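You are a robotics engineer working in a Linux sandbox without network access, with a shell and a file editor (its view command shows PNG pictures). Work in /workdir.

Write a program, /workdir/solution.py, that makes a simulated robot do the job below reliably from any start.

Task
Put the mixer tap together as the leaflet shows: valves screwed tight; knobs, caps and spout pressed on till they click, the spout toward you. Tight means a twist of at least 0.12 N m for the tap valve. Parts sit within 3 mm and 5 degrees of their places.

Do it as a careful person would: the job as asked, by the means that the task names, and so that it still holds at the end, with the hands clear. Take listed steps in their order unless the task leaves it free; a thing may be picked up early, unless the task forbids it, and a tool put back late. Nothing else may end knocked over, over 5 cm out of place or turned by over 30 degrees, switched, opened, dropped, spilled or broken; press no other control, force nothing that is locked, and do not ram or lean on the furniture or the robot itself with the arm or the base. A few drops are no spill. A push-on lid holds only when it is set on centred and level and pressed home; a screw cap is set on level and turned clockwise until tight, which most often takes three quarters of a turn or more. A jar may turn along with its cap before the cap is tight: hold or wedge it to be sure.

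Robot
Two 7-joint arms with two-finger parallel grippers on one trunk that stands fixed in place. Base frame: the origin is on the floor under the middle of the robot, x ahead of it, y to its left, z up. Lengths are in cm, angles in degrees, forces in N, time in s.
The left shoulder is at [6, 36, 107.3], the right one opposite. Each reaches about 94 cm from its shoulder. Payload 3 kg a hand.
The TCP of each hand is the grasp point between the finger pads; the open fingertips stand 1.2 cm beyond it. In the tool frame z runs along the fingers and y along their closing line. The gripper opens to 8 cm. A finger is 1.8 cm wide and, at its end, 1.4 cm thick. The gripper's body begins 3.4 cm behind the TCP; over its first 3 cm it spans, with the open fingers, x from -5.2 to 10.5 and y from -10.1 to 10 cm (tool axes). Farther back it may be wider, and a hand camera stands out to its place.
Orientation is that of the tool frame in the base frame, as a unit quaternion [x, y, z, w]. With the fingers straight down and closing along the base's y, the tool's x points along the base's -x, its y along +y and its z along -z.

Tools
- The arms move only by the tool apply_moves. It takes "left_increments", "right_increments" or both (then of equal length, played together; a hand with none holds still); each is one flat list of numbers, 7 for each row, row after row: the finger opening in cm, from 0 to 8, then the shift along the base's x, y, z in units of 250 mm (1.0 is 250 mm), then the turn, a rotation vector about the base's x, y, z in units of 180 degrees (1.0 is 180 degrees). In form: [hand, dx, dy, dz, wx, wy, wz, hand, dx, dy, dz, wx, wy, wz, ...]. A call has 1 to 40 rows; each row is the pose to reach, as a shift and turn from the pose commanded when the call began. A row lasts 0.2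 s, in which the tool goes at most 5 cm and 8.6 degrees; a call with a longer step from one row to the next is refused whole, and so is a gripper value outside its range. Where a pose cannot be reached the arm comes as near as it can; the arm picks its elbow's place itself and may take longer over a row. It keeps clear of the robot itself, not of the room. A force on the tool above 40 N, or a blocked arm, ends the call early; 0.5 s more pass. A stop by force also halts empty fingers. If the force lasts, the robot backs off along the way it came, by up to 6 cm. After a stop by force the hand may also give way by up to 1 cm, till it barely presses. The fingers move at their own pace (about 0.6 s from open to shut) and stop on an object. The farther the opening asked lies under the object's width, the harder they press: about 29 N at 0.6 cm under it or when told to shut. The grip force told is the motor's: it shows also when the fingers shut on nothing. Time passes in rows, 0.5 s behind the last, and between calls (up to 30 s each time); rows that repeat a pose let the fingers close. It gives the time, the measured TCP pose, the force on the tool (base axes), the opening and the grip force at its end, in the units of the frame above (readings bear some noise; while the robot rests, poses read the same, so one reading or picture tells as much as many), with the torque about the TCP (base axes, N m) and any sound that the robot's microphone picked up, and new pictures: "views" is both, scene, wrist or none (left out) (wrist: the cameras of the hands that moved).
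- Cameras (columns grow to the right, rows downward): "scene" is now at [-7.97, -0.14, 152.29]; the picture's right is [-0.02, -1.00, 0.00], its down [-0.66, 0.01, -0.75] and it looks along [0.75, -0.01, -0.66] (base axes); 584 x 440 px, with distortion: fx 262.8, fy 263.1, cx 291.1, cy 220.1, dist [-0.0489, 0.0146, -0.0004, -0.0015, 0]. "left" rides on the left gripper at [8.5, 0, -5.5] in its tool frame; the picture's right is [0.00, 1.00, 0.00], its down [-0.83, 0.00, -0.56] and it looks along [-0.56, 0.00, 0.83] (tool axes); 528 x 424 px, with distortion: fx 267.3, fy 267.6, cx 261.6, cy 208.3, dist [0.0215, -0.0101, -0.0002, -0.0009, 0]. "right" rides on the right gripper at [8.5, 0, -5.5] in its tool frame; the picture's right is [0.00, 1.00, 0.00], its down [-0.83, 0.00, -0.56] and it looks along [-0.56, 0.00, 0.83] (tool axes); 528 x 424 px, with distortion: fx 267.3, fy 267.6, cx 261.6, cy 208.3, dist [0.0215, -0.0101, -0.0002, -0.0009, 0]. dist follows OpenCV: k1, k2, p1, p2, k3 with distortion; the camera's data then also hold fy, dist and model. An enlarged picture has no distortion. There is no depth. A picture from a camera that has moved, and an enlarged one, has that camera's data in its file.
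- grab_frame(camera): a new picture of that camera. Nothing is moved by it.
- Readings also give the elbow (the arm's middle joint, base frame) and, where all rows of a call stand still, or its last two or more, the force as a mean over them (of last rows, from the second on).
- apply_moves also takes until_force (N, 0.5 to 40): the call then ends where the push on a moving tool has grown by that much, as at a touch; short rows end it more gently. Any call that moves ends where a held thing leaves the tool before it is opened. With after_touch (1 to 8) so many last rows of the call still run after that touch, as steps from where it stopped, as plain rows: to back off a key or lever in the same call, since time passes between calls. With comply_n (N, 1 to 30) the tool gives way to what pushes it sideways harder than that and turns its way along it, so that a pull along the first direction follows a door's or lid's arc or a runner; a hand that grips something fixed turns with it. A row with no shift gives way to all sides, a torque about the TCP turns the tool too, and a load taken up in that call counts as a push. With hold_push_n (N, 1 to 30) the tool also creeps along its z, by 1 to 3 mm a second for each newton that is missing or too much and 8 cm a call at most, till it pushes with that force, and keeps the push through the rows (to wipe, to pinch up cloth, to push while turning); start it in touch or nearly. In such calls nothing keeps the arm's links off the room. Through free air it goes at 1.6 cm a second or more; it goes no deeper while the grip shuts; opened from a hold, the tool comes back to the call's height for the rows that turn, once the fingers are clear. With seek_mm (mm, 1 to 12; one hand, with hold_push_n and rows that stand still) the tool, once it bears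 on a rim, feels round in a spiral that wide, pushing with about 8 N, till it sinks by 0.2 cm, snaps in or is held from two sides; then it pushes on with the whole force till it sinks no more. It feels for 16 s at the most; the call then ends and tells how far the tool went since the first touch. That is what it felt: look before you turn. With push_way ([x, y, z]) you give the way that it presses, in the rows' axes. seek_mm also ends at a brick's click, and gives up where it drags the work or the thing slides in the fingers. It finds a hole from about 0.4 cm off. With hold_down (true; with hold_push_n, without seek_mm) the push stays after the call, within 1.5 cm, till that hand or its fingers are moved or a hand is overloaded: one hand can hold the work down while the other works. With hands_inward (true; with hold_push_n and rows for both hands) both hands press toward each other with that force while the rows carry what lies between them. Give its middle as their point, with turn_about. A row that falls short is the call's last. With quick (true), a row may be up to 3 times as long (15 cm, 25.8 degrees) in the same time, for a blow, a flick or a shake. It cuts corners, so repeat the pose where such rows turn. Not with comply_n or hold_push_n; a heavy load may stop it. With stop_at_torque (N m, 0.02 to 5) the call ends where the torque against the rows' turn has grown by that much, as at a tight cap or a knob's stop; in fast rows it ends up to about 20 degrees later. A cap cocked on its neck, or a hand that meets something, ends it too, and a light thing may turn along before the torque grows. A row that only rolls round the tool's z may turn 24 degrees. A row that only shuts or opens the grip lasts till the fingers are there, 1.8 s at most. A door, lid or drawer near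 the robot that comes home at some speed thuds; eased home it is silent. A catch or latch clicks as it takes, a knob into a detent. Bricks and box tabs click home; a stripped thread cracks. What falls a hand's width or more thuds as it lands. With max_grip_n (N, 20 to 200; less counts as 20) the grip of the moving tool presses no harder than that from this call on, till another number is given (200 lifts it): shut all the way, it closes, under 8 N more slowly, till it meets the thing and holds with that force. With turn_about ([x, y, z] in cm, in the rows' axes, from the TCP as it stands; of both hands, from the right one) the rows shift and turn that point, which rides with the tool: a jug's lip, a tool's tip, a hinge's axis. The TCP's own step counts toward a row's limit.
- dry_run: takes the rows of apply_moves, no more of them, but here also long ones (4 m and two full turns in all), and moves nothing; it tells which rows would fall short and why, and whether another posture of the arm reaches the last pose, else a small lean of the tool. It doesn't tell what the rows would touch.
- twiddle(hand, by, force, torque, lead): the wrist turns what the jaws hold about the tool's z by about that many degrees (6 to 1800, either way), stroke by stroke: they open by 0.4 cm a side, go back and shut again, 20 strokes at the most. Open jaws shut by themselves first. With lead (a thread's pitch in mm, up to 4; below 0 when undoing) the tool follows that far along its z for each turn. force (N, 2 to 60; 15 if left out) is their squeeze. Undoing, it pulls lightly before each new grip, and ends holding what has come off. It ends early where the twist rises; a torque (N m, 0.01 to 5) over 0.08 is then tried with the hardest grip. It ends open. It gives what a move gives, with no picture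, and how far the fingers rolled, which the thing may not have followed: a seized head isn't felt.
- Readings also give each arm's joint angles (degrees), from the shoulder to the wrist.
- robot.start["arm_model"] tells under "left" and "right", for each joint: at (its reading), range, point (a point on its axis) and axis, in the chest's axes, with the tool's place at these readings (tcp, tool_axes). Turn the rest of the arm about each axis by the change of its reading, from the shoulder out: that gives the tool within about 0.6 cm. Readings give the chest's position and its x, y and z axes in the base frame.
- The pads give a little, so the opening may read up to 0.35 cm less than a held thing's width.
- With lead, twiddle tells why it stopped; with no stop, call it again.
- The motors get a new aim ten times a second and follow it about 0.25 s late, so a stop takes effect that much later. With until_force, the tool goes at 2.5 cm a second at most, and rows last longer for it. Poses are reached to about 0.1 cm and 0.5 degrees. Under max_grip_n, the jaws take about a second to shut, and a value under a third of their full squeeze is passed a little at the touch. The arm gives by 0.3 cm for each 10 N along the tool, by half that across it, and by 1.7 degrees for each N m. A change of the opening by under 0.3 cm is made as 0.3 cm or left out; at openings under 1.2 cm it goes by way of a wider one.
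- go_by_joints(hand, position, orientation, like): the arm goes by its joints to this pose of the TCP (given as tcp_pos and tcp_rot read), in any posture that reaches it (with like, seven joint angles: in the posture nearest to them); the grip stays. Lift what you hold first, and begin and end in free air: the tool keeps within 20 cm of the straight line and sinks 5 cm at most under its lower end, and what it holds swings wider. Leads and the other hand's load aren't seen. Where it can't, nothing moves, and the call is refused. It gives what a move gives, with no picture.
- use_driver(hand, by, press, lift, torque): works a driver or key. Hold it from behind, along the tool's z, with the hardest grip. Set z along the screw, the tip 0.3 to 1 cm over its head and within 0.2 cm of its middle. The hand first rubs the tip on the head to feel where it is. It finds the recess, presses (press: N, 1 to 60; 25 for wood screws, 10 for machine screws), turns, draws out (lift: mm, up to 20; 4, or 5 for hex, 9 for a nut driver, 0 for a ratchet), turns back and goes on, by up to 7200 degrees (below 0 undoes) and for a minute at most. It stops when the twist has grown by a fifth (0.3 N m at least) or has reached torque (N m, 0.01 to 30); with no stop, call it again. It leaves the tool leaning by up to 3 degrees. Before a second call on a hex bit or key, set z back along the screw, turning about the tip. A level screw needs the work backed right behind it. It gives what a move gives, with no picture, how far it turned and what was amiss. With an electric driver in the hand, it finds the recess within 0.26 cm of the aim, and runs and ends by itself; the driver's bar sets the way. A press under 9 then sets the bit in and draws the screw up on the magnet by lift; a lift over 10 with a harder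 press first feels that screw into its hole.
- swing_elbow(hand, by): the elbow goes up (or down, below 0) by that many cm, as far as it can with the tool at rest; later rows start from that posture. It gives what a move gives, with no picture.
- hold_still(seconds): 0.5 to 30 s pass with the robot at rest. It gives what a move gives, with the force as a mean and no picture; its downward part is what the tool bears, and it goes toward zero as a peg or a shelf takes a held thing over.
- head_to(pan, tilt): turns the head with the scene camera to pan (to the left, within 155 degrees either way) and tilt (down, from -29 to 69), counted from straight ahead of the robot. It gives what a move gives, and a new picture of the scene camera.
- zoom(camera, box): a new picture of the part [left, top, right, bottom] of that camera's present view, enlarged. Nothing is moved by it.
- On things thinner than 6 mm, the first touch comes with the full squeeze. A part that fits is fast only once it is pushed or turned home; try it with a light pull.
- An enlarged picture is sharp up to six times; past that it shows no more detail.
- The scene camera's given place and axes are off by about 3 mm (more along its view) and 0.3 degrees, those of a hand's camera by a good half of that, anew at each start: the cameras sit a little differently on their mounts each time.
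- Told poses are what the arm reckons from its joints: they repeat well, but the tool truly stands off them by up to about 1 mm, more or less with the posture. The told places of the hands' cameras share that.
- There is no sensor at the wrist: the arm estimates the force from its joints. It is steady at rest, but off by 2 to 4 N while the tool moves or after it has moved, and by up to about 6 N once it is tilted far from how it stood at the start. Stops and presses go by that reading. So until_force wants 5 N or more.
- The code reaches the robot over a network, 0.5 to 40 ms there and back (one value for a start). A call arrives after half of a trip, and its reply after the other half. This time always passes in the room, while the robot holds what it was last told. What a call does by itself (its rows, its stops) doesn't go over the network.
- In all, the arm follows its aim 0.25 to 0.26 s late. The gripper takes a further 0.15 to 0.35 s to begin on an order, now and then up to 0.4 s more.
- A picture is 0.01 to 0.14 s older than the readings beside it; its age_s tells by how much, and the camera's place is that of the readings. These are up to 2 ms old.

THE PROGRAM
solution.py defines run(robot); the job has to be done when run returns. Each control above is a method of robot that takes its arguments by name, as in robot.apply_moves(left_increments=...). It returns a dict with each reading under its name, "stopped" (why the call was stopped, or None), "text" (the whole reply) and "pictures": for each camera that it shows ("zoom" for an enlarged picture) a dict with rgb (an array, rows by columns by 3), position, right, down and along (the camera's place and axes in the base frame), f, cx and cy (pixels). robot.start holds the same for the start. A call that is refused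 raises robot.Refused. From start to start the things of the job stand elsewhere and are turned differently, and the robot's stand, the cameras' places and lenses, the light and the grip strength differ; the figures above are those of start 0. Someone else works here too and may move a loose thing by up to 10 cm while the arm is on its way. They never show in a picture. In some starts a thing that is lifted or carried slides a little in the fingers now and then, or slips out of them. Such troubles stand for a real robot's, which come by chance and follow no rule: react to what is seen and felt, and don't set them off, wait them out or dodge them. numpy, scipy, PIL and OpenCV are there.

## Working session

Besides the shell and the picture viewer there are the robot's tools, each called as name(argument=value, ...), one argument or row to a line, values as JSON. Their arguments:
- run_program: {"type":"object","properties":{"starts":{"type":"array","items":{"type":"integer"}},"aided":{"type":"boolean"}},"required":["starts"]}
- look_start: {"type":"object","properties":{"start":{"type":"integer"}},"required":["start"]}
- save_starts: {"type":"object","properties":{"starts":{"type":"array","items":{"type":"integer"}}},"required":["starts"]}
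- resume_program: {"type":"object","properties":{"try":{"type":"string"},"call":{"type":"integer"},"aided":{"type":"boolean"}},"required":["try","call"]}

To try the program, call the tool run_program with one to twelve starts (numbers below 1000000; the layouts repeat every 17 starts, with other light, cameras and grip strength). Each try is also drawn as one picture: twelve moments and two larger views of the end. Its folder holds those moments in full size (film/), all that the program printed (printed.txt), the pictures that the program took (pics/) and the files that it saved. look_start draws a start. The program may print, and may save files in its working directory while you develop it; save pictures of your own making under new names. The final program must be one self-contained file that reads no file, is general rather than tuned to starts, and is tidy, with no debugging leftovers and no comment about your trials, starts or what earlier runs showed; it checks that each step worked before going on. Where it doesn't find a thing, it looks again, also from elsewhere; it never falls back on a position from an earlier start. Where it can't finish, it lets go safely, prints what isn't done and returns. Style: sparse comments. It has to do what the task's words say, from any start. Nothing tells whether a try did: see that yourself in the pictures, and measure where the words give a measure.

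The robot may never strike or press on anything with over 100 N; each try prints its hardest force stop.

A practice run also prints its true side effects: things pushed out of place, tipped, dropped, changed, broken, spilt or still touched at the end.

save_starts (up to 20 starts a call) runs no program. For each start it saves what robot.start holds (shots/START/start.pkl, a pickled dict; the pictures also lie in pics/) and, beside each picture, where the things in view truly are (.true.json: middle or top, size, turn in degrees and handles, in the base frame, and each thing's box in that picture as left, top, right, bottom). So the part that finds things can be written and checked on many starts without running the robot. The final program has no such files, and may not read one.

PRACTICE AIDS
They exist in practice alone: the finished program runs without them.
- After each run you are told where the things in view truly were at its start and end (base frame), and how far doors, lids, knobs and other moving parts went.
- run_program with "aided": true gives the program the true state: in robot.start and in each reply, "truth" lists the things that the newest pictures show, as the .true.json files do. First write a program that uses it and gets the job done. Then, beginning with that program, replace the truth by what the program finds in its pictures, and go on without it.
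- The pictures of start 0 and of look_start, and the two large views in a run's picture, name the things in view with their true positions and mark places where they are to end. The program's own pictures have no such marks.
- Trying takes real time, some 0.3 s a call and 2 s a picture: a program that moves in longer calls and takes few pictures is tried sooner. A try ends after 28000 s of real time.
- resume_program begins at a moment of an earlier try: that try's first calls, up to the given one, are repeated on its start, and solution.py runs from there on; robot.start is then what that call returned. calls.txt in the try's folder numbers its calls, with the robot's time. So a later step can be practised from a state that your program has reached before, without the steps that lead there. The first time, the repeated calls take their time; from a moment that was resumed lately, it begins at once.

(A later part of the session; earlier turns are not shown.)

```bash
cd /workdir && cat src/75_scout.py src/80_job.py
```

```text
# ---------------------------------------------------------------- looking round

class Overview:
    """The scene camera's view, enlarged piece by piece as it is needed."""

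    def __init__(self, robot, pan, tilt):
        self.robot, self.aim, self.tiles = robot, (pan, tilt), {}
        self.plain = View(robot.head_to(pan=pan, tilt=tilt)["pictures"]["scene"])

    def of(self, px):
        cell = self.plain.size / 6
        first, last = np.clip(np.array([px.min(0), px.max(0)]) // cell, 0, 5).astype(int)
        keys = list(itertools.product(range(first[0], last[0] + 1), range(first[1], last[1] + 1)))
        for key in keys:
            if key not in self.tiles:
                box = np.clip([key * cell - 2, key * cell + cell + 2], 0, self.plain.size).ravel()
                self.tiles[key] = self.robot.zoom(camera="scene", box=box.tolist())["pictures"]["zoom"]
        return panorama([self.tiles[key] for key in keys])

    def around(self, tap):
        return self.of(self.plain.project(tap.apply(grid(20, 40, 0, step=10))))


class Scout:
    """Moves the hands out of each other's way and finds the things on the table."""

    def __init__(self, robot):
        readings = dict(robot.start)
        self.robot = robot
        self.hands = [Hand(robot, readings, name) for name in ("left", "right")]
        self.bench = self.aim = self.scene_shift = None
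        self.examined = []

    def other(self, hand):
        return self.hands[hand is self.hands[0]]

    def parking(self, hand):
        side = 1 if hand is self.hands[0] else -1
        return Pose([38, 58 * side, 111], turn(Z, 35 * side) @ DOWN)

    def parked(self, hand):
        return norm(hand.pose.p - self.parking(hand).p) < 2

    def go(self, hand, goal):
        relief, other = self.bench.relief() if self.bench else Relief(0), self.other(hand)
        relief.heights = np.maximum(relief.heights, relief.table + 4)
        if self.bench and not self.parked(other):
            relief.add(other.pose.apply(np.vstack([other.skin(), FINE_SKIN])))
        hand.travel(goal, relief)

    def park(self, *hands):
        for hand in sorted(hands, key=lambda h: h.load is not None):
            if not self.parked(hand):
                self.go(hand, self.parking(hand))

    def lookout(self, point, slant=0, hands=None, ways=range(0, 360, 30)):
        """Brings a hand's camera to so many degrees off straight above the point; gives that hand, if any can."""
        sight, relief, options = np.array([-np.sin(np.radians(25)), 0, np.cos(np.radians(25))]), self.bench.relief(), []
        for hand in hands or [h for h in self.hands if h.load is None]:
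            tries = list(itertools.product((23, 29, 37), ways, (0, 12, 24, 36)))
            rots = [turn(Z, way) @ turn(Y, 25 - off) @ DOWN for _, way, off in tries]
            tools = [Pose(point - rot @ (far * sight + CAMERA.p), rot) for rot, (far, _, _) in zip(rots, tries)]
            cost = 2 * hand.rate(tools, 8, relief, 0) + [far / 3 + abs(off - slant) / 6 for far, _, off in tries]
            options.append(Way(cost.min() + 2 * self.parked(hand), "look", hand, None, tools[cost.argmin()]))
        way = cheapest(options)
        if way.cost > 50:
            return None
        self.park(self.other(way.hand))
        way.hand.grip = 8.0
        self.go(way.hand, way.tool)
        return way.hand

    def find_bench(self):
        """Finds the tap with the scene camera and measures it with the hands' cameras."""
        for aim in ((0, 48), (35, 48), (-35, 48), (0, 30), (0, 64)):
            overview = Overview(self.robot, *aim)
            seen = find_tap(overview.of(overview.plain.size * np.array([[0.4], [0.6]])))
            if seen:
                break
        else:
            raise Trouble("the tap isn't in sight")
        self.aim, view = aim, overview.around(seen)
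        self.bench = Bench(seen)
        self.bench.clutter = clutter(view, seen, self.bench.points())
        middle, across = seen.apply(SIDE * Z), bearing(seen.r[:, 1])
        views = [hand.look(middle, 11) for hand in self.hands for ways in (0, 180)
                 if self.lookout(middle, 36, [hand], across + ways + np.array([-30, 0, 30]))]
        sight = unit(middle - view.pos)
        _, tap = search(views, TAP, [seen + d * sight for d in np.arange(-2.4, 2.5, 0.3)], grid(0.8, 0.8, 0, step=0.1), 0.1)
        support, tap = max((refine(views, TAP, tap + dz * Z, [3, 3, 3, 0, 0, 3], reaches=(4, 3, 3, 2, 2, 2))
                            for dz in (-0.4, -0.2, 0, 0.2, 0.4)), key=lambda fit: fit[0])
        note("tap", support, seen.p, tap.p, bearing(tap.r[:, 0]), [refine(views[i:i + 2], TAP, tap, [3, 3, 3, 0, 0, 3], reaches=(3, 2))[1].p for i in (0, 2) if views[i:]], pics=drawn(views, TAP, tap))
        if len(views) < 2 or support < 0.25:
            raise Trouble("the tap can't be measured")
        seen = Pose(view.on_level(view.project(middle), tap.p[2] + SIDE) - SIDE * Z, tap.r)
        self.scene_shift = tap.p - refine([view], TAP, seen, [3, 3, 0, 0, 0, 3], reaches=(4, 3, 2))[1].p
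        view.pos = view.pos + self.scene_shift
        rough, self.bench = self.bench.clutter, Bench(tap)
        self.bench.clutter = rough
        self.take_stock(view)
        for hand in self.hands[::-1]:
            self.feel_height(hand)
        self.hunt(self.hidden(view))
        self.bench.clutter = clutter(view, tap, self.bench.points())
        note("survey", [t.kind.name for t in self.bench.missing()], pics=[(View(dict(rgb=cv2.resize(view.rgb, None, fx=.5, fy=.5), position=view.pos, right=view.axes[0], down=view.axes[1], along=view.axes[2], f=view.f / 2, cx=view.c[0] / 2, cy=view.c[1] / 2)),)])

    def feel_height(self, hand):
        """Touches a post with the shut fingertips, to set right how high the hand reckons it is."""
        tools = [self.bench.post(side) @ Pose((LIP + 1.2 + 0.014 * tilt) * Z, turn(Z, a) @ turn(Y, tilt) @ DOWN)
                 for tilt in (0, 5) for side in POSTS for a in range(0, 360, 30)]
        cost = hand.rate([t + 2 * Z for t in tools], 0, self.bench.relief()) + [angle(t.axis, -Z) for t in tools]
        if cost.min() < 30:
            tool, hand.grip = tools[cost.argmin()], 0.0
            self.park(self.other(hand))
            self.go(hand, tool + 3 * Z)
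            hand.jaws(0)
            hand.line(tool + 0.6 * Z, step=1)
            for depth in (0.25, 0.5, 0.75):
                hand.play(rows_through([hand.pose, tool + -depth * Z], 0.1) + [tool + -depth * Z])
                error = hand.pose.p[2] - tool.p[2]
                note("feel", hand.name, angle(tool.axis, -Z), depth, error, hand.reading("wrist_force"), self.bench.table + error)
                if error + depth > 0.15:
                    hand.height_error += error
                    break
            hand.line(hand.pose + 4 * Z)
            hand.grip = 8.0

    def take_stock(self, view, fallen=False):
        """Gives the missing things the places at which the view shows them."""
        bench, tries = self.bench, 0
        for merit, kind, pose in bench.sightings(view, fallen):
            least, middle = 0.22 if kind.colour == "brass" or kind is SPOUT else 0.33, pose.apply(kind.middle)
            if fallen:
                known = any(k is kind and norm(p - middle) < 1.5 for k, p in self.examined)
                if known or merit < 0.18 or tries > 2 or not bench.claimant(kind, pose):
                    continue
                self.examined.append((kind, middle))
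                note("maybe", kind.name, merit, middle, pose.axis)
                tries, least, (merit, pose) = tries + 1, 0.28, self.examine(kind, pose)
            thing = bench.claimant(kind, pose)
            if thing and merit > least:
                thing.pose, thing.sighted = resting(kind, pose), False
                note("found", kind.name, merit, pose.p, pose.axis)
        bench.align_rack()

    def examine(self, kind, pose):
        """The support and pose of a part near the given pose, from views all round it."""
        middle, views = pose.apply(kind.middle), []
        for way in (0, 120, 240):
            hand = self.lookout(middle, 30, ways=way + np.array([-40, 0, 40]))
            if hand:
                views.append(hand.look(middle, kind.size + 2.5))
                views[-1].screens += self.bench.screens(middle)
        support, pose = locate(views, kind, pose, self.bench.levels()) if views else (0.0, pose)
        note("fallen", kind.name, support, pose.apply(kind.middle), angle(pose.axis, Z), views and tru(self.hands[0], kind, pose), pics=drawn(views, kind.shape, pose))
        return support, pose

    def hidden(self, view):
        """Weights for a hunt: high where the view can't show the table."""
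        places = self.bench.places + Z
        view.screens = [(self.bench.tap, TAP)] + [(t.pose, t.kind.shape) for t in self.bench.standing()]
        weights = np.where(view.blocked(places), 1.0, 0.01)
        racked = [t for t in self.bench.things if t.loose and (t.kind.shape is O_RING or t.kind is SPOUT)]
        known = [t.pose.p for t in racked if t.pose]
        if 0 < len(known) < len(racked):
            weights += 3.0 * (np.linalg.norm(places - np.mean(known, 0), axis=1) < 9)
        return weights

    def hunt(self, weights, fallen=False, looks=12):
        """Looks down on the likeliest places until nothing is missing."""
        bench = self.bench
        near = np.exp(-(np.linalg.norm(bench.places[:, None] - bench.places[::3], axis=2) / 9) ** 2)
        for _ in range(looks):
            if not bench.missing() or weights.max() < 1e-3:
                return
            centre = bench.places[::3][np.argmax(weights @ near)]
            weights[np.linalg.norm(bench.places - centre, axis=1) < 7] *= 0.02
            hand = self.lookout(centre)
            if hand:
                view = hand.look(centre, 13)
                note("hunt", centre, [t.kind.name for t in bench.missing()], pics=[(view,)])
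                self.take_stock(view, fallen)
                weights[view.inside(view.project(bench.places), 40) & ~view.blocked(bench.places + Z)] = 0

    def look_near(self, clue):
        self.examined.clear()
        self.hunt(self.nearness(clue), True, 2)

    def nearness(self, clue):
        return np.exp(-(np.linalg.norm((self.bench.places - clue)[:, :2], axis=1) / 8) ** 2)

    def look_everywhere(self, clue):
        self.park(*self.hands)
        view = Overview(self.robot, *self.aim).around(self.bench.tap)
        view.pos = view.pos + self.scene_shift
        self.take_stock(view, True)
        self.hunt(self.hidden(view) + self.nearness(clue), True)
# ---------------------------------------------------------------- handling parts

def held_shape(kind):
    return Squashed(kind.shape, 0.48) if kind.soft else kind.shape


class Handler(Scout):
    """Picks parts up, sets them down and passes them from hand to hand."""

    def __init__(self, robot):
        super().__init__(robot)
        self.clue = None
        self.failed_meetings = []

    def holder(self):
        return next((hand for hand in self.hands if hand.load), None)

    def lose(self, thing, why):
        """Marks a thing as missing, to be looked for near where it was."""
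        for hand in self.hands:
            if hand.load is thing:
                hand.load, thing.pose = None, hand.pose @ thing.held
                hand.jaws(hand.opening + 1.2)
        self.clue = thing.middle
        thing.pose = thing.held = thing.step = None
        raise Trouble(f"the {thing.kind.name} {why}")

    def check_load(self, hand):
        if hand.load and (hand.dropped or hand.opening < hand.least_opening):
            self.lose(hand.load, "slipped out of the hand")

    def go(self, hand, goal):
        try:
            super().go(hand, goal)
        finally:
            self.check_load(hand)

    def sight(self, hand, thing):
        """Measures where a loose thing lies, from just above it."""
        kind, bench = thing.kind, self.bench
        view = hand.look(thing.middle, kind.size + 1.2)
        view.screens += bench.screens(thing.middle, thing)
        support, pose = settle([view], kind.shape, thing.pose, 1.1)
        if kind is SPOUT and upright(pose):
            support, pose = max((refine([view], kind.shape, about(pose, pose.p, turn(Z, a)), [0.3, 0.3, 0.05, 3, 3, 5])
                                 for a in range(-20, 21, 4)), key=lambda fit: fit[0])
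        note("sight", kind.name, support, pose.p, pose.p - thing.pose.p, pose.axis, tru(hand, kind, pose), pics=drawn([view], kind.shape, pose))
        if support < (0.27 if upright(pose) else 0.2):
            for other in [t for t in bench.things if t is not thing and bench.on_rack(t) and bench.on_rack(thing)]:
                other.pose = None
            self.lose(thing, "is no longer where it was")
        if bench.on_rack(thing):
            bench.shift_rack((pose.p - thing.pose.p) * [1, 1, 0])
        thing.pose, thing.sighted = resting(kind, pose), True

    def sight_neighbours(self, hand, thing):
        bench = self.bench
        near = [t for t in bench.standing(thing) if t.loose and not t.sighted and not bench.on_rack(t)
                and norm(t.middle - thing.middle) < 11]
        view = hand.look(thing.middle, 13) if near else None
        for other in near:
            view.screens = [(hand.pose, Gripper(hand.opening))] + bench.screens(other.middle, other)
            if shown_share(view, other.kind.shape, other.pose) > 0.8:
                support, pose = settle([view], other.kind.shape, other.pose, 0.7, (4, 3, 2))
                note("neighbour", other.kind.name, support, pose.p - other.pose.p, tru(hand, other.kind, pose), pics=drawn([view], other.kind.shape, pose))
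                if support > 0.35:
                    other.pose, other.sighted = resting(other.kind, pose), True

    def room_for(self, hand, thing, tool):
        pos, rot = tool.p[None], tool.r[None]
        if hand.arm.overreach(pos, rot)[0] > 0.3:
            return -1.0
        return self.bench.relief(thing).room(pos, rot, FINE_SKIN + hand.grip / 2 * FINE_SPREAD)[0]

    def pick(self, thing, way):
        """Picks the thing up, unless a close look calls for a new plan."""
        hand, kind, grip, planned, known = way.hand, thing.kind, way.grip, thing.pose, thing.sighted
        self.park(self.other(hand))
        hand.grip = min(grip.wide, 8.0)
        expected = self.room_for(hand, thing, way.tool)
        self.go(hand, way.tool + HOVER * Z)
        self.sight(hand, thing)
        if expected < 1.5:
            self.sight_neighbours(hand, thing)
        tool = thing.pose @ planned.inverse() @ way.tool
        room = self.room_for(hand, thing, tool)
        if room < min(0.1 if known else 0.5, expected):
            note("replan", room, expected)
            return
        if kind.shape is O_RING:
            tool += (0.1 if self.bench.over_ridge(thing, tool) else -0.12) * Z
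        hand.line(tool + 4 * Z, hold=0)
        hand.land(tool + -0.1 * min(thing.misses, 2) * Z)
        note("down", hand.pose.p - tool.p, room, hand.reading("wrist_force"), self.bench.over_ridge(thing, tool))
        if not hand.at(tool, 0.35):
            raise Trouble(f"the hand didn't get down to the {kind.name}")
        hand.shut(grip.width)
        note("grip", hand.opening, grip.width, hand.reading("grip_force"))
        least, most = (0.9, 3.1) if kind.soft else (1.6, 5) if grip.rough else (grip.width - 0.55, grip.width + 0.5)
        if not max(least, 0.25) < hand.opening < most:
            thing.misses += 1
            hand.jaws(grip.wide)
            raise Trouble(f"the jaws didn't close on the {kind.name}")
        held = hand.pose.inverse() @ thing.pose
        thing.rough = grip.rough
        hand.take_on(thing, held if grip.rough else centred(kind, held))
        if kind is SPOUT and upright(thing.pose):
            self.draw_spout(hand, thing.pose)
        else:
            hand.line(hand.pose + 3 * Z, step=1.5)
        self.check_load(hand)

    def draw_spout(self, hand, pose):
        """The spout jams in its socket and lifts the rack, unless it is tipped back and rocked."""
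        start, centre, thing = hand.pose, pose.apply(1.05 * Z), hand.load
        tipped = about(start, centre, turn(pose.r[:, 1], -2) @ swing(pose.axis, Z))
        hand.line(tipped)
        hand.play([about(tipped, centre, turn(pose.r[:, 0], 2 * np.sin(i * np.pi / 4))) + i / 12 * Z
                   for i in (*range(33), 32)])
        self.check_load(hand)
        if pose.p[2] < self.bench.table + 2:
            lifted = hand.pose @ thing.held
            view = hand.look(lifted.apply(2 * Z), 5)
            view.screens.append((lifted, SPOUT.shape))
            along, stays = (search([view], SPOUT_SOCKET, [p], grid(0.3, 0.3, 0.2, step=0.1), 0.05)[0]
                            for p in (lifted, Pose(pose.p)))
            note("rack", along, stays, pics=[(view,)])
            if along > max(stays, 0.12):
                hand.descend(tipped, 10, 0.3)
                hand.line(start)
                self.let_go(hand)
                raise Trouble("the rack came up with the spout")
        hand.line(hand.pose + 2 * Z, step=1)

    def study(self, hand):
        """Measures how the part sits in the hand, and gives its pose."""
        self.check_load(hand)
        thing = hand.load
        kind, shape, pose = thing.kind, held_shape(thing.kind), hand.pose @ thing.held
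        if kind is SPOUT and abs(thing.held.r[1, 1]) > 0.95:
            view = hand.look(pose.apply(3.5 * Z), 5)
        else:
            view = hand.look(pose.apply(kind.middle), kind.size + 0.8)
        axes, reaches = hand.pose.r, (12, 8, 6, 4, 3, 2)
        poses = [about(pose, pose.p, turn(pose.axis, a)) for a in (range(0, 60, 10) if kind is VALVE else (0,))]
        _, near = search([view], shape, poses, grid(0.6 if kind.soft else 0.15, 0, 0, step=0.03) @ axes.T, 0.03)
        support, near = refine([view], shape, near, [0.1, 0.05, 0.02, 1, 1, 3], axes, reaches)
        pad = hand.pose.apply(PAD)
        poses = [about(near, pad, turn(axes[:, 1], a)) for a in range(-24, 25, 4)]
        _, far = search([view], shape, poses, grid(0.8, 0, 0.8, step=0.05) @ axes.T, 0.04)
        better, far = refine([view], shape, far, [0.3, 0.05, 0.3, 1, 5, 3], axes, reaches)
        i = hand.pose.inverse()
        note("held", kind.name, hand.opening, thing.held.p, support, (i @ near).p, (i @ near).axis, better, (i @ far).p, (i @ far).axis, tru(hand, kind, near), "x", axes[:, 0], pics=drawn([view], shape, near) + drawn([view], shape, far))
        slid = better > max(0.3, (1.1 if norm(far.p - near.p) > 0.25 else 1.4) * support)
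        if slid and not kind.soft:
            note("slid", far.p - pose.p)
            pose = far
        elif support > 0.15 and (not kind.soft or norm(near.p - pose.p) > 0.3):
            pose = near
        thing.held = hand.pose.inverse() @ pose
        return pose

    def let_go(self, hand):
        thing = hand.load
        for opening in (2.2, 2.8, 3.7) if thing.kind.soft else (hand.opening + 0.4, hand.opening + 1.2):
            hand.jaws(opening)
        thing.pose, thing.held, thing.sighted, hand.load = hand.pose @ thing.held, None, False, None

    def set_down(self, way):
        hand, thing = way.hand, way.hand.load
        planned = way.tool @ thing.held
        self.go(hand, way.tool + 3 * Z)
        pose = hand.pose @ thing.held if thing.rough else self.study(hand)
        tool = about(hand.pose, pose.p, swing(pose.axis, planned.axis)) + (planned.p - pose.p)
        hand.descend(tool + 0.08 * Z, 8, 0.7)
        self.check_load(hand)
        self.let_go(hand)
        thing.pose = planned + (self.bench.table - planned.apply(thing.kind.skin)[:, 2].min()) * Z * upright(planned)
        hand.line(hand.pose + 4 * Z)

    def hand_over(self, planner, way):
        taker, giver = way.hand, self.other(way.hand)
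        thing, kind = giver.load, giver.load.kind
        meeting = next((m for m in planner.meetings(giver, way)
                        if all(norm(m.p - f.p) > 9 or norm(m.r - f.r) > 0.6 for f in self.failed_meetings)), None)
        if meeting is None:
            self.failed_meetings.clear()
            raise Trouble("the hands can't meet")
        note("meet", meeting.p, meeting.axis, meeting.r[:, 0])
        self.failed_meetings.append(meeting)
        self.go(giver, meeting)
        self.study(giver)
        pose = giver.pose @ centred(kind, thing.held)
        taker.grip = min(way.grip.wide, 8.0)
        tool = pose @ way.grip.pose
        self.go(taker, tool + -12 * tool.axis)
        try:
            pose = self.take(taker, giver, way.grip, pose)
        except Trouble:
            taker.jaws(way.grip.wide)
            taker.line(tool + -12 * tool.axis)
            raise
        self.failed_meetings.pop()
        taker.take_on(thing, centred(kind, taker.pose.inverse() @ pose))
        giver.load, thing.pose = None, Pose(thing.pose.p)
        giver.jaws(giver.opening + 1.6)
        giver.line(giver.pose + -9 * giver.pose.axis)
        self.park(giver)

    def take(self, taker, giver, grip, pose):
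        """Closes one hand on the part that the other offers; gives the part's pose."""
        kind, tool = giver.load.kind, pose @ grip.pose
        taker.line(tool + -4 * tool.axis)
        self.check_load(giver)
        view = taker.look(pose.apply(kind.middle), kind.size + 1.1)
        view.screens.append((giver.pose, Gripper(giver.opening)))
        offered = giver.pose @ giver.load.held
        _, seen = search([view], kind.shape, [offered], grid(0.4, 0.4, 0.4, step=0.05), 0.04)
        support, seen = refine([view], kind.shape, seen, [0.15, 0.15, 0.15, 1, 1, 1])
        note("offer", support, seen.p - offered.p, seen.axis - offered.axis, pics=drawn([view], kind.shape, seen))
        if support > 0.2:
            pose = seen @ offered.inverse() @ pose
        tool = pose @ grip.pose
        taker.line(tool + -2.5 * tool.axis, hold=0)
        taker.line(tool, step=1.5, until_force=10)
        if not taker.at(tool, 0.3):
            raise Trouble("the hands didn't meet")
        taker.shut(grip.width)
        note("took", taker.opening, taker.reading("wrist_force"), giver.reading("wrist_force"))
        if abs(taker.opening - grip.width + 0.1) > 0.35:
            raise Trouble(f"the other hand didn't get hold of the {kind.name}")
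        return pose
```

```bash
cd /workdir && cat src/85_fitter.py src/90_job.py
```

```text
# ---------------------------------------------------------------- work at the tap

class Fitter(Handler):
    """Puts parts on their posts, makes them fast and checks them."""

    def mark(self, hand, step, screens):
        """The middle of the step's post at its shoulder, as this hand's camera finds it."""
        post = self.bench.post(step.post)
        tall = [t for t in self.bench.stack(step.post) if t.kind in (VALVE, SHROUD, KNOB)]
        shape, pose = (tall[-1].kind.shape, tall[-1].pose) if tall else (POSTS[step.post], post)
        view = hand.look(pose.apply(shape.top * Z), 2.8)
        view.screens += screens + [(t.pose, t.kind.shape) for t in self.bench.stack(step.post) if t.pose is not pose]
        _, found = search([view], shape, [pose], grid(0.3, 0.3, 0, step=0.03), 0.03)
        support, found = refine([view], shape, found, [1, 1, 0.03, 0, 0, 0])
        note("mark", support, found.p - pose.p, pics=drawn([view], shape, found))
        return np.array([*(found if support > 0.25 else pose).p[:2], post.p[2]])

    def lower(self, hand, step, tool, facing):
        """Brings the held part down on its post, and gives the post's middle."""
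        thing = hand.load
        planned = tool @ thing.held
        self.go(hand, tool + (self.bench.post(step.post).p[2] + step.clear + 2.2 - planned.p[2]) * Z)
        for aside in (0, 0, 0.12, -0.12):
            pose = self.study(hand)
            if angle(pose.axis, Z) > 12:
                raise Trouble(f"the {thing.kind.name} has turned in the hand")
            foot = self.mark(hand, step, [(pose, held_shape(thing.kind))])
            rot = facing @ thing.held.r.T if thing.kind is SPOUT else swing(pose.axis, Z) @ hand.pose.r
            level = Pose(foot - rot @ thing.held.p + aside * unit(np.cross(rot[:, 1], Z)), rot)
            depth = self.bench.release_height(step, Grip(thing.kind, thing.held.inverse()))
            hand.line(level + (step.clear + 0.6) * Z, step=2)
            for _ in range(2):
                reply = hand.descend(level + depth * Z, 8, 0.4)
                self.check_load(hand)
                note("in", brief(reply), hand.pose.p - level.p, depth, hand.reading("wrist_force"), tru(hand, thing.kind, hand.pose @ thing.held))
                if hand.pose.p[2] - level.p[2] < max(depth + 0.2, step.high + 0.4 * thing.kind.soft):
                    return foot
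                if hand.reading("wrist_force")[2] > 5:
                    break
            hand.line(level + (step.clear + 2.2) * Z, step=2)
        raise Trouble(f"the {thing.kind.name} doesn't go on")

    def fit(self, step, way):
        hand, thing, kind = way.hand, way.hand.load, step.kind
        hand.clicked = False
        foot = self.lower(hand, step, way.tool, self.bench.goal(step, 0).r)
        if kind in (KNOB, SPOUT) and not hand.press() and not self.holds_fast(hand):
            hand.line(hand.pose + 3 * Z, step=1)
            raise Trouble(f"the {kind.name} didn't click")
        self.let_go(hand)
        self.secure(hand, thing, step, foot)

    def secure(self, hand, thing, step, foot):
        """Makes a part on its post fast, and checks that it sits right."""
        kind, thing.step = thing.kind, step
        for _ in range(3):
            fast = True
            if kind is VALVE:
                fast = self.screw(hand, foot)
            elif kind in CAPS:
                fast = hand.clicked or self.push_home(hand, foot + (step.home + kind.shape.top) * Z)
            hand.line(hand.pose + 7 * Z, step=2.5)
            if not (self.inspect(hand, thing, step, foot) or self.inspect_from_above(hand, thing, step, foot)):
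                self.lose(thing, "isn't on its post")
            note("seated", True, self.seated(thing, step, foot), fast)
            if fast and self.seated(thing, step, foot):
                return
            if kind.shape is O_RING:
                hand = self.nudge(thing, step, foot)
            elif kind not in CAPS:
                break
        if kind is VALVE and fast:
            self.unscrew(hand, thing, foot)
        if not (kind in (KNOB, SPOUT, *CAPS) and fast):
            thing.step = None
            raise Trouble(f"the {kind.name} doesn't sit right")

    def look_on_post(self, thing, step):
        """A part that slipped over its post may have landed on it."""
        foot = self.bench.post(step.post).p
        hand = self.lookout(foot + step.home * Z, 24)
        if not (hand and self.inspect(hand, thing, step, foot)):
            thing.pose = None
        elif thing.kind not in (VALVE, KNOB, SPOUT, *CAPS):
            self.secure(hand, thing, step, foot)

    def holds_fast(self, hand):
        """Tries the held part with a light pull."""
        start = hand.pose
        hand.line(start + 0.9 * Z, step=0.2, until_force=8)
        fast = hand.reading("wrist_force")[2] < -5 and hand.pose.p[2] < start.p[2] + 0.8
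        note("pull", fast, hand.pose.p - start.p, hand.reading("wrist_force"))
        return fast

    def inspect(self, hand, thing, step, foot):
        """Measures a part on its post; tells whether it shows there."""
        kind = thing.kind
        pose = Pose(foot + step.home * Z, self.bench.goal(step, 0).r)
        view = hand.look(pose.apply(kind.middle), max(kind.size + 0.6, 3.6))
        view.screens += [(t.pose, t.kind.shape) for t in self.bench.stack(step.post) if t is not thing and t.kind is KNOB]
        if step.home < 1 and kind is not SHROUD:
            view.screens.append((Pose(foot), POSTS[step.post]))
        if kind is INSERT:
            _, high = search([view], kind.shape, [pose + 4 * Z], grid(0.1, 0.1, 1.0, step=0.05), 0.03)
            stuck = view.painted("green", high.apply(circle(0.6) + kind.shape.top * Z)) > 0.9 and high.p[2] > foot[2] - 0.6
            thing.pose = high if stuck else pose
            note("green", view.painted("green", foot + LIP * Z + circle(0.5)), stuck, tru(hand, kind, thing.pose), pics=[(view,)])
            return stuck or view.painted("green", foot + LIP * Z + circle(0.5)) > 0.2
        span = 0.45 if kind.shape is O_RING else 0.09
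        poses = [pose @ Pose(0 * Z, turn(Z, a)) for a in (range(0, 60, 10) if kind is VALVE else (0,))]
        shifts = grid(span, span, 0.09, step=0.045) if kind.shape is O_RING else grid(span, span, 0.6, step=0.045) + 0.3 * Z
        _, pose = search([view], kind.shape, poses, shifts, 0.03)
        slack = [0.3, 0.3, 0.1, 4, 4, 0] if kind.shape is O_RING else [0.05, 0.05, 0.5, 4, 4, 10]
        support, thing.pose = refine([view], kind.shape, pose, slack)
        tint = view.painted(kind.colour, thing.pose.apply(kind.patch(thing.pose)))
        note("after", kind.name, support, tint, thing.pose.p - foot, thing.pose.axis, tru(hand, kind, thing.pose), pics=drawn([view], kind.shape, thing.pose))
        return support > 0.22 and (kind.colour in ("grey", "white", "brass") or tint > 0.3)

    def inspect_from_above(self, hand, thing, step, foot):
        return self.lookout(foot + step.home * Z, 24, [hand]) and self.inspect(hand, thing, step, foot)

    def seated(self, thing, step, foot):
        miss = thing.pose.p - foot - step.home * Z
        return miss[2] < 0.2 and norm(miss[:2]) < 0.22 and angle(thing.pose.axis, Z) < 4

    def nudge(self, thing, step, foot):
        """Centres a ring that rides on the post's lip; gives the hand that did it."""
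        offset = thing.pose.p - foot - 1.5 * thing.pose.axis
        way = Planner(self.bench, self.hands, step, thing).astride(foot + 0.08 * Z, offset)
        note("nudge", offset, way.cost)
        if way.cost > HOPELESS:
            raise Trouble(f"the {thing.kind.name} can't be centred")
        hand = way.hand
        self.park(self.other(hand))
        hand.grip = way.grip.wide
        self.go(hand, way.tool + 5 * Z)
        hand.descend(way.tool, 8, 1)
        for opening in (3.5, 3.0, way.grip.wide):
            hand.jaws(opening)
        return hand

    def push_home(self, hand, top):
        """Presses on the top of a part with the shut fingertips; tells whether it clicked."""
        rot = hand.pose.r
        tips = TIPS @ rot.T
        edge = tips.mean(0) if np.ptp(tips[:, 2]) < 0.1 else 0.3 * tips.mean(0) + 0.7 * tips[tips[:, 2].argmin()]
        touch = Pose(top - [*edge[:2], tips[:, 2].min()], rot)
        hand.line(Pose([*hand.pose.p[:2], touch.p[2] + 1.2], rot), step=1.5)
        hand.jaws(0)
        hand.line(touch + 1.2 * Z)
        hand.descend(touch + -0.2 * Z, 8, 0.4)
        hand.press()
        hand.grip = 4.0
        return hand.clicked

    def twiddle(self, hand, foot, by, **options):
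        """Takes the valve by its hexagon, with the wrist in the middle of its range, and turns it."""
        hand.jaws(3.5)
        hand.line(Pose([*foot[:2], max(hand.pose.p[2], foot[2] + 3.4)], swing(hand.pose.axis, -Z) @ hand.pose.r))
        wanted = (hand.arm.low[6] + hand.arm.high[6]) / 2 + 30 * np.sign(by)
        roll = (wanted - hand.joints[6]) * (hand.arm.forward(hand.joints[None])[3][0, 6] @ hand.pose.axis)
        hand.play([hand.pose @ Pose(0 * Z, turn(Z, a)) for a in np.linspace(0, roll, 2 + int(abs(roll) / 15))])
        hand.descend(Pose(foot + 2.65 * Z, hand.pose.r), 8, 1)
        q0 = hand.joints
        reply = hand.call("twiddle", hand=hand.name, by=by, lead=1.5 * float(np.sign(by)), **options)
        hand.grip = min(hand.opening, 8.0)
        note("twiddle", brief(reply), hand.pose.p - foot, hand.opening, q0.round(), hand.joints.round())
        return reply["text"]

    def screw(self, hand, foot):
        """Tells whether the valve came tight."""
        return any("rose to the torque" in self.twiddle(hand, foot, 1400, force=15, torque=0.2) for _ in range(2))

    def unscrew(self, hand, thing, foot):
        self.twiddle(hand, foot, -1300, force=25)
        hand.jaws(3.5)
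        hand.line(hand.pose + 7 * Z, step=2.5)
        self.inspect(hand, thing, thing.step, foot)
# ---------------------------------------------------------------- the job

class Job(Fitter):
    def held_grip(self, thing):
        if not thing.rough:
            thing.held = centred(thing.kind, thing.held)
        return Grip(thing.kind, thing.held.inverse(), rough=thing.rough)

    def advance(self, step):
        """Makes the next move toward a step; tells when the step is done."""
        bench, hand = self.bench, self.holder()
        if hand is None:
            if bench.missing():
                self.look_again(step)
                return self.done(step)
            things = [t for t in bench.things if t.kind is step.kind and t.loose]
            way, thing = min(((Planner(bench, self.hands, step, t).begin(), t) for t in things), key=lambda w: w[0].cost)
            note("plan", step.kind.name, way.cost, way.hand and (way.hand.name, way.grip.tilt, way.grip.rough), hand_time(self))
            if way.cost < 60 or not self.make_room(thing):
                if way.hand is None:
                    raise Trouble(f"the {step.kind.name} can't be got at")
                self.pick(thing, way)
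            return False
        self.check_load(hand)
        self.park(self.other(hand))
        planner = Planner(bench, self.hands, step, hand.load)
        way = planner.onward(hand, self.held_grip(hand.load))
        note("onward", way.action, way.cost)
        if way.cost > 2 * HOPELESS:
            raise Trouble(f"there is no way on with the {step.kind.name}")
        if way.action == "hand over":
            self.hand_over(planner, way)
        elif way.action == "fit":
            self.fit(step, way)
        elif step.kind is SPOUT:
            self.lower(hand, step._replace(low=-1.5), way.tool, (way.tool @ hand.load.held).r)
            self.let_go(hand)
            hand.line(hand.pose + 4 * Z)
        else:
            self.set_down(way)
        return self.done(step)

    def look_again(self, step=None):
        """Searches near where a thing was last, on the step's post, and then everywhere."""
        bench = self.bench
        self.look_near(self.clue)
        for thing in bench.missing()[:1]:
            if step and thing.kind is step.kind and norm((self.clue - bench.post(step.post).p)[:2]) < 7:
                self.look_on_post(thing, step)
        if bench.missing():
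            self.look_everywhere(self.clue)
        if bench.missing():
            raise Trouble(f"the {bench.missing()[0].kind.name} can't be found")

    def done(self, step):
        return any(t.step is step for t in self.bench.things)

    def planner(self, thing):
        return Planner(self.bench, self.hands, [s for s in STEPS if s.kind is thing.kind][-1], thing)

    def clear_the_way(self):
        """Moves the parts that the growing tap would shut in."""
        bench = self.bench
        for thing in sorted(bench.things, key=lambda t: -t.kind.shape.top):
            if thing.pose is None or np.abs(bench.tap.local(thing.middle))[:2].max() > 25 or bench.on_rack(thing):
                continue
            planner = self.planner(thing)
            now = cheapest(planner.takes([thing.pose])[0]).cost
            for step in STEPS[:STEPS.index(planner.step)]:
                planner.here.add(bench.goal(step, step.home).apply(step.kind.skin))
            later = cheapest(planner.takes([thing.pose])[0]).cost
            if later > 14 and (later > now + 3 or later > HOPELESS) and STEPS.index(planner.step) > 7:
                note("later", thing.kind.name, now, later)
                self.persist(lambda: self.move_aside(thing))

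    def make_room(self, thing):
        """Moves a neighbour of a thing that is hard to get at; tells whether there was one to move."""
        bench = self.bench
        near = [t for t in bench.standing(thing) if t.loose and not bench.on_rack(t) and norm(t.middle - thing.middle) < 9]
        for other in sorted(near, key=lambda t: norm(t.middle - thing.middle)):
            planner = self.planner(other)
            if planner.begin([planner.relayed]).cost < 45:
                self.persist(lambda: self.move_aside(other))
                return True
        return False

    def move_aside(self, thing):
        """Makes the next move toward having the thing on a free spot; tells when there is no more to do."""
        hand = self.holder()
        if hand is None and self.bench.missing():
            self.look_again()
            return True
        planner = self.planner(thing)
        if hand is None:
            way = planner.begin([planner.relayed])
            note("aside", thing.kind.name, way.cost)
            return way.hand is None or self.pick(thing, way)
        way = planner.relayed(hand, self.held_grip(thing))
        if way.cost > 2 * HOPELESS:
            raise Trouble(f"there is no place for the {thing.kind.name}")
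        self.set_down(way)
        return True

    def recover(self):
        """Lifts the hands clear after a mishap."""
        for hand in self.hands:
            try:
                self.check_load(hand)
            except Trouble as trouble:
                print(f"Trying again: {trouble}.")
            if hand.pose.p[2] < self.bench.table + 18 and not self.other(hand).load:
                hand.line(hand.pose + 5 * Z, step=2)

    def persist(self, move):
        """Repeats a move until it tells that it is done."""
        mishaps = 0
        for _ in range(30):
            try:
                if move():
                    return
            except (Trouble, self.robot.Refused) as trouble:
                mishaps += 1
                note("TROUBLE", trouble)
                if mishaps > 5:
                    raise
                print(f"Trying again: {trouble}.")
                self.recover()
        raise Trouble("a step takes too many moves")

    def assemble(self):
        for hand in self.hands:
            hand.calibrate()
            hand.grip = 8.0
        self.park(*self.hands)
        self.find_bench()
        self.clue = self.bench.tap.p
        self.clear_the_way()
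        for step in STEPS:
            self.persist(lambda: self.advance(step))

    def withdraw(self):
        """Sets down what a hand still holds, and takes the hands away."""
        hand = self.holder()
        if hand:
            self.recover()
        if hand and hand.load:
            spot = self.bench.free_spots(hand.load, 1)[0]
            lowest = hand.pose.apply(hand.skin())[:, 2].min()
            tool = Pose([*spot[:2], hand.pose.p[2] - lowest + self.bench.table], hand.pose.r)
            self.go(hand, tool + HOVER * Z)
            hand.descend(tool + 0.1 * Z, 8, 0.7)
            self.let_go(hand)
            hand.line(hand.pose + HOVER * Z)
        self.park(*self.hands)


def run(robot):
    job = Job(robot)
    for stage in (job.assemble, job.withdraw):
        try:
            stage()
        except (Trouble, robot.Refused) as trouble:
            print(f"Stopped: {trouble}.")
    left = [step.kind.name for step in STEPS if not (job.bench and job.done(step))]
    print("Not fitted: " + ", ".join(left) + "." if left else "The tap is assembled.")
```

```bash
cd /workdir && ls runs | tail -12; cat no.py sh.py an.py; python no.py 035_start10 210-240
```

```text
031_start23
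031_start7
031_start9
032_start23
033_start23
034_start23
035_start10
035_start11
035_start12
035_start14
035_start21
035_start7
import sys,glob,re
# nt.py RUN a-b ... : compact notes
run=sorted(glob.glob(f'/workdir/runs/{sys.argv[1]}*'))[0]
R=[tuple(map(int,a.split('-'))) if '-' in a else (int(a),)*2 for a in sys.argv[2:]]
for l in open(run+'/notes.txt').read().split('\n'):
    w=l.split()
    if len(w)<2 or not w[0].isdigit() or not any(a<=int(w[0])<=b for a,b in R) or w[1] in('flown',): continue
    l=re.sub(r'\s+',' ',l).replace('[ ','[').replace(' ]',']')
    l=re.sub(r"'stops so far: \d+, the hardest at \d+ N',? ?",'',l)
    l=re.sub(r'the force on the tool changed by as much as was asked.*?got','UNTIL',l); l=re.sub(r'\(the readings are from.*?measured one','',l); l=re.sub(r'; the commanded pose is now the measured one','',l)
    l=re.sub(r'(\.\d\d)\d+',r'\1',l); l=re.sub(r'mb=\d+ | real=\d+ cpu=\d+','',l)
    print(l[:210])
import sys,glob,cv2,numpy as np
# sh.py run n n n ... : sheet of noted pictures
run=sorted(glob.glob(f'/workdir/runs/{sys.argv[1]}*'))[0]; ims=[]
sc=float([a[2:] for a in sys.argv if a.startswith('s=')][0]) if any(a.startswith('s=') for a in sys.argv) else .7
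for a in sys.argv[2:]:
    if a.startswith('s='): continue
    fs=sorted(glob.glob(f'{run}/n{int(a):03d}_*.jpg')) if a.isdigit() else [f for k in range(int(a.split('-')[0]),int(a.split('-')[1])+1) for f in glob.glob(f'{run}/n{k:03d}_*.jpg')] if a[0].isdigit() else sorted(glob.glob(f'{run}/n*{a}*.jpg'))
    for f in fs:
        im=cv2.imread(f); n=max(1,round(im.shape[1]/540)); w=im.shape[1]//n
        for k in range(n):
            t=cv2.resize(im[:,k*w:(k+1)*w],(int(528*sc),int(425*sc)),interpolation=cv2.INTER_AREA); cv2.putText(t,f.split('/')[-1][1:-4],(3,13),0,.45,(0,255,255),1,cv2.LINE_AA); ims.append(t)
nc=min(len(ims),max(1,int(1600/(528*sc))))
while len(ims)%nc: ims.append(0*ims[0])
cv2.imwrite('/workdir/tmp/a.png',np.vstack([np.hstack(ims[i:i+nc]) for i in range(0,len(ims),nc)]))
import sys,glob,re,numpy as np
def short(l):
    l=re.sub(r"'stops so far: \d+, the hardest at \d+ N',? ?",'',l); l=re.sub(r'the force on the tool changed by as much as was asked.*?got','UNTIL',l)
    l=re.sub(r'\(the readings are from.*?measured one|; the commanded pose is now the measured one|mb=\d+ | real=\d+ cpu=\d+| q=\[.*?\]','',l); l=re.sub(r"\[.stopped in row.*?['\"]\] (?=\[)",'',l) if ' event ' in l else l
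    return re.sub(r'(\.\d\d)\d+',r'\1',l)[:150]
# an.py RUN[_startN] : anomalies in notes
for run in sorted(f for a in sys.argv[1:] for f in glob.glob(f'/workdir/runs/{a}*')):
    try: L=open(run+'/notes.txt').read().split('\n')
    except: continue
    out=[]; last=''
    for l in L:
        w=l.split()
        if len(w)<2: continue
        k=w[1]; l=re.sub(r'\s+',' ',l).replace('[ ','[').replace(' ]',']')
        m=re.search(r'TRUE d\[(.*?)\]',l); d=np.array(m.group(1).split(),float) if m else np.zeros(3)
        f=re.findall(r' (-?\d\.\d+) ',l); bad=False
        if k in('TROUBLE','travel','replan','aside','fallen','undo',"nudge","pull") or k=="event" and "snap" not in l and "rose to" not in l: bad=True
        if k=="plan": last=l; bad=float((re.search(r" (\d+\.\d+) ",l) or [0,99])[1])>25
        if k=='tap': bad=float(w[2])<.33
        if k in('sight','after'): bad=float(f[0])<.3 or abs(d).max()>.33
        if k=='in': bad=abs(d).max()>.33 or ('stopped' in l and not any(x in last for x in('knob','spout 1','neck','cap','tap valve')))
        if k=='held': bad=abs(d).max()>.4
        if k in('mark','offer'): bad=float(w[2])<.3
        if k=='feel': bad=True
        if k=='rack': bad=float(w[2])>.15 or float(w[3])<.3
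        if k=='green': bad=float(w[2])<.8
        if k=='seated': bad=w[2]!='True' or w[3]!='True' or (w[4]!='True' and any(x in last for x in('knob','neck','cap')))
        if k=='twiddle': bad='stopped' in l and 'rose to' not in l
        if bad: out.append('  '+short(l))
    print(run.split('/')[-1],last[-60:]); print('\n'.join(out))
210 press 18 [] [69.79 25.87 86.22] [-3.5 1.7 17.]
211 event left apply_moves None ['heard: snap'] [69.75 25.91 86.12] 4.45
212 press 26 ['heard: snap'] [69.75 25.91 86.12] [-1.7 2.2 24.9]
213 after tap knob 0.68 0.88 [-0.05 0.05 2.66] [0.00 0.00 1.] TRUE d[-0.02 -0. -0.23] tilt 0
214 seated True True True
215 plan tap knob 6.35 ('left', 26.99, False) q=[0, 0] t=828
216 sight tap knob 0.76 [92.14 34.34 74.11] [-0.07 -0.04 0.01] [0. 0. 1.] TRUE d[0.05 -0.04 -0.17] tilt 0
217 event left apply_moves stopped in row 6 (left hand): the arm was blocked (forearm on something outside) ['the left forearm leant on something, up to 40 N', 'hardest press of base, trunk or arm so far: 40 N'
218 down [0.61 0.38 1.57] 2.0 [-2.3 -0.2 0.9] False
219 TROUBLE the hand didn't get down to the tap knob
220 plan tap knob 5.98 ('left', 26.99, False) q=[25, 0] t=842
221 fly left True 3.0 [-13. 56. 31. 47. -31. 55. -168.] [1. 51. -0. 50. -1. 52. -179.]
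223 sight tap knob 0.75 [92.16 34.34 74.12] [0.02 -0.00 0.00] [0. 0. 1.] TRUE d[0.03 -0.04 -0.17] tilt 0
224 down [0.02 0.02 0.63] 2.0 [-1.7 0.2 1.] False
225 TROUBLE the hand didn't get down to the tap knob
226 plan tap knob 5.99 ('left', 26.99, False) q=[1, 0] t=855
227 sight tap knob 0.75 [92.17 34.32 74.11] [0.00 -0.01 -0.00] [-0. 0. 1.] TRUE d[0.03 -0.03 -0.17] tilt 0
228 down [0.06 -0.03 0.62] 2.0 [-1.8 -0.5 0.] False
229 TROUBLE the hand didn't get down to the tap knob
230 plan tap knob 6.00 ('left', 26.99, False) q=[2, 0] t=864
231 sight tap knob 0.76 [92.17 34.33 74.12] [0.00 0.00 0.00] [0. 0. 1.] TRUE d[0.03 -0.04 -0.17] tilt 0
232 down [0.01 -0.01 0.48] 2.0 [-1.5 0.4 0.7] False
233 TROUBLE the hand didn't get down to the tap knob
234 plan tap knob 6.0 ('left', 26.99, False) q=[3, 0] t=872
235 sight tap knob 0.75 [92.17 34.34 74.12] [0.00 0.01 0.00] [-0. 0. 1.] TRUE d[0.02 -0.05 -0.18] tilt 0
236 down [0.03 0.02 0.33] 2.0 [-1.7 0.1 0.9] False
237 grip 4.42 4.44 38.1
238 onward fit 0.34
239 held tap knob 4.42 [-1.29 0. 2.33] 0.73 [-1.26 -0.00 2.34] [0.45 0.00 -0.89] 0.73 [-1.26 -0.00 2.34] [0.45 0.00 -0.89] TRUE d[0.02 0.03 -0.15] tilt 0 x [0.85 0.23 0.45]
240 mark 0.64 [-0.05 -0.03 -0.00]
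```

```bash
cd /workdir && ls runs/035_start10 | head -20; ls runs/035_start10 | wc -l; grep -n "^217 " runs/035_start10/notes.txt | cut -c1-900; cat runs/035_start10/printed.txt | head -20; head -5 runs/035_start10/calls.txt; grep -n "block" runs/035_start10/calls.txt | head
```

```text
calls.txt
film
film.png
n001_mount.jpg
n002_mount.jpg
n013_tap.jpg
n039_survey.jpg
n048_sight.jpg
n056_sight.jpg
n060_held.jpg
n061_mark.jpg
n063_green.jpg
n066_sight.jpg
n070_held.jpg
n071_mark.jpg
n073_after.jpg
n076_sight.jpg
n080_held.jpg
n081_mark.jpg
n083_after.jpg
91
217:217 event left apply_moves stopped in row 6 (left hand): the arm was blocked (forearm on something outside); the commanded pose is now the measured one ['the left forearm leant on something, up to 40 N', 'hardest press of base, trunk or arm so far: 40 N', 'stops so far: 1', 'stopped in row 6 (left hand): the arm was blocked (forearm on something outside); the commanded pose is now the measured one'] [92.82  34.73  78.023] 5.65
Trying again: the hand didn't get down to the tap knob.
Trying again: the hand didn't get down to the tap knob.
Trying again: the hand didn't get down to the tap knob.
Trying again: the hand didn't get down to the tap knob.
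The tap is assembled.
1 1.6 s apply_moves
2 2.7 s apply_moves
3 2.7 s zoom
4 2.7 s zoom
5 4.4 s apply_moves
```

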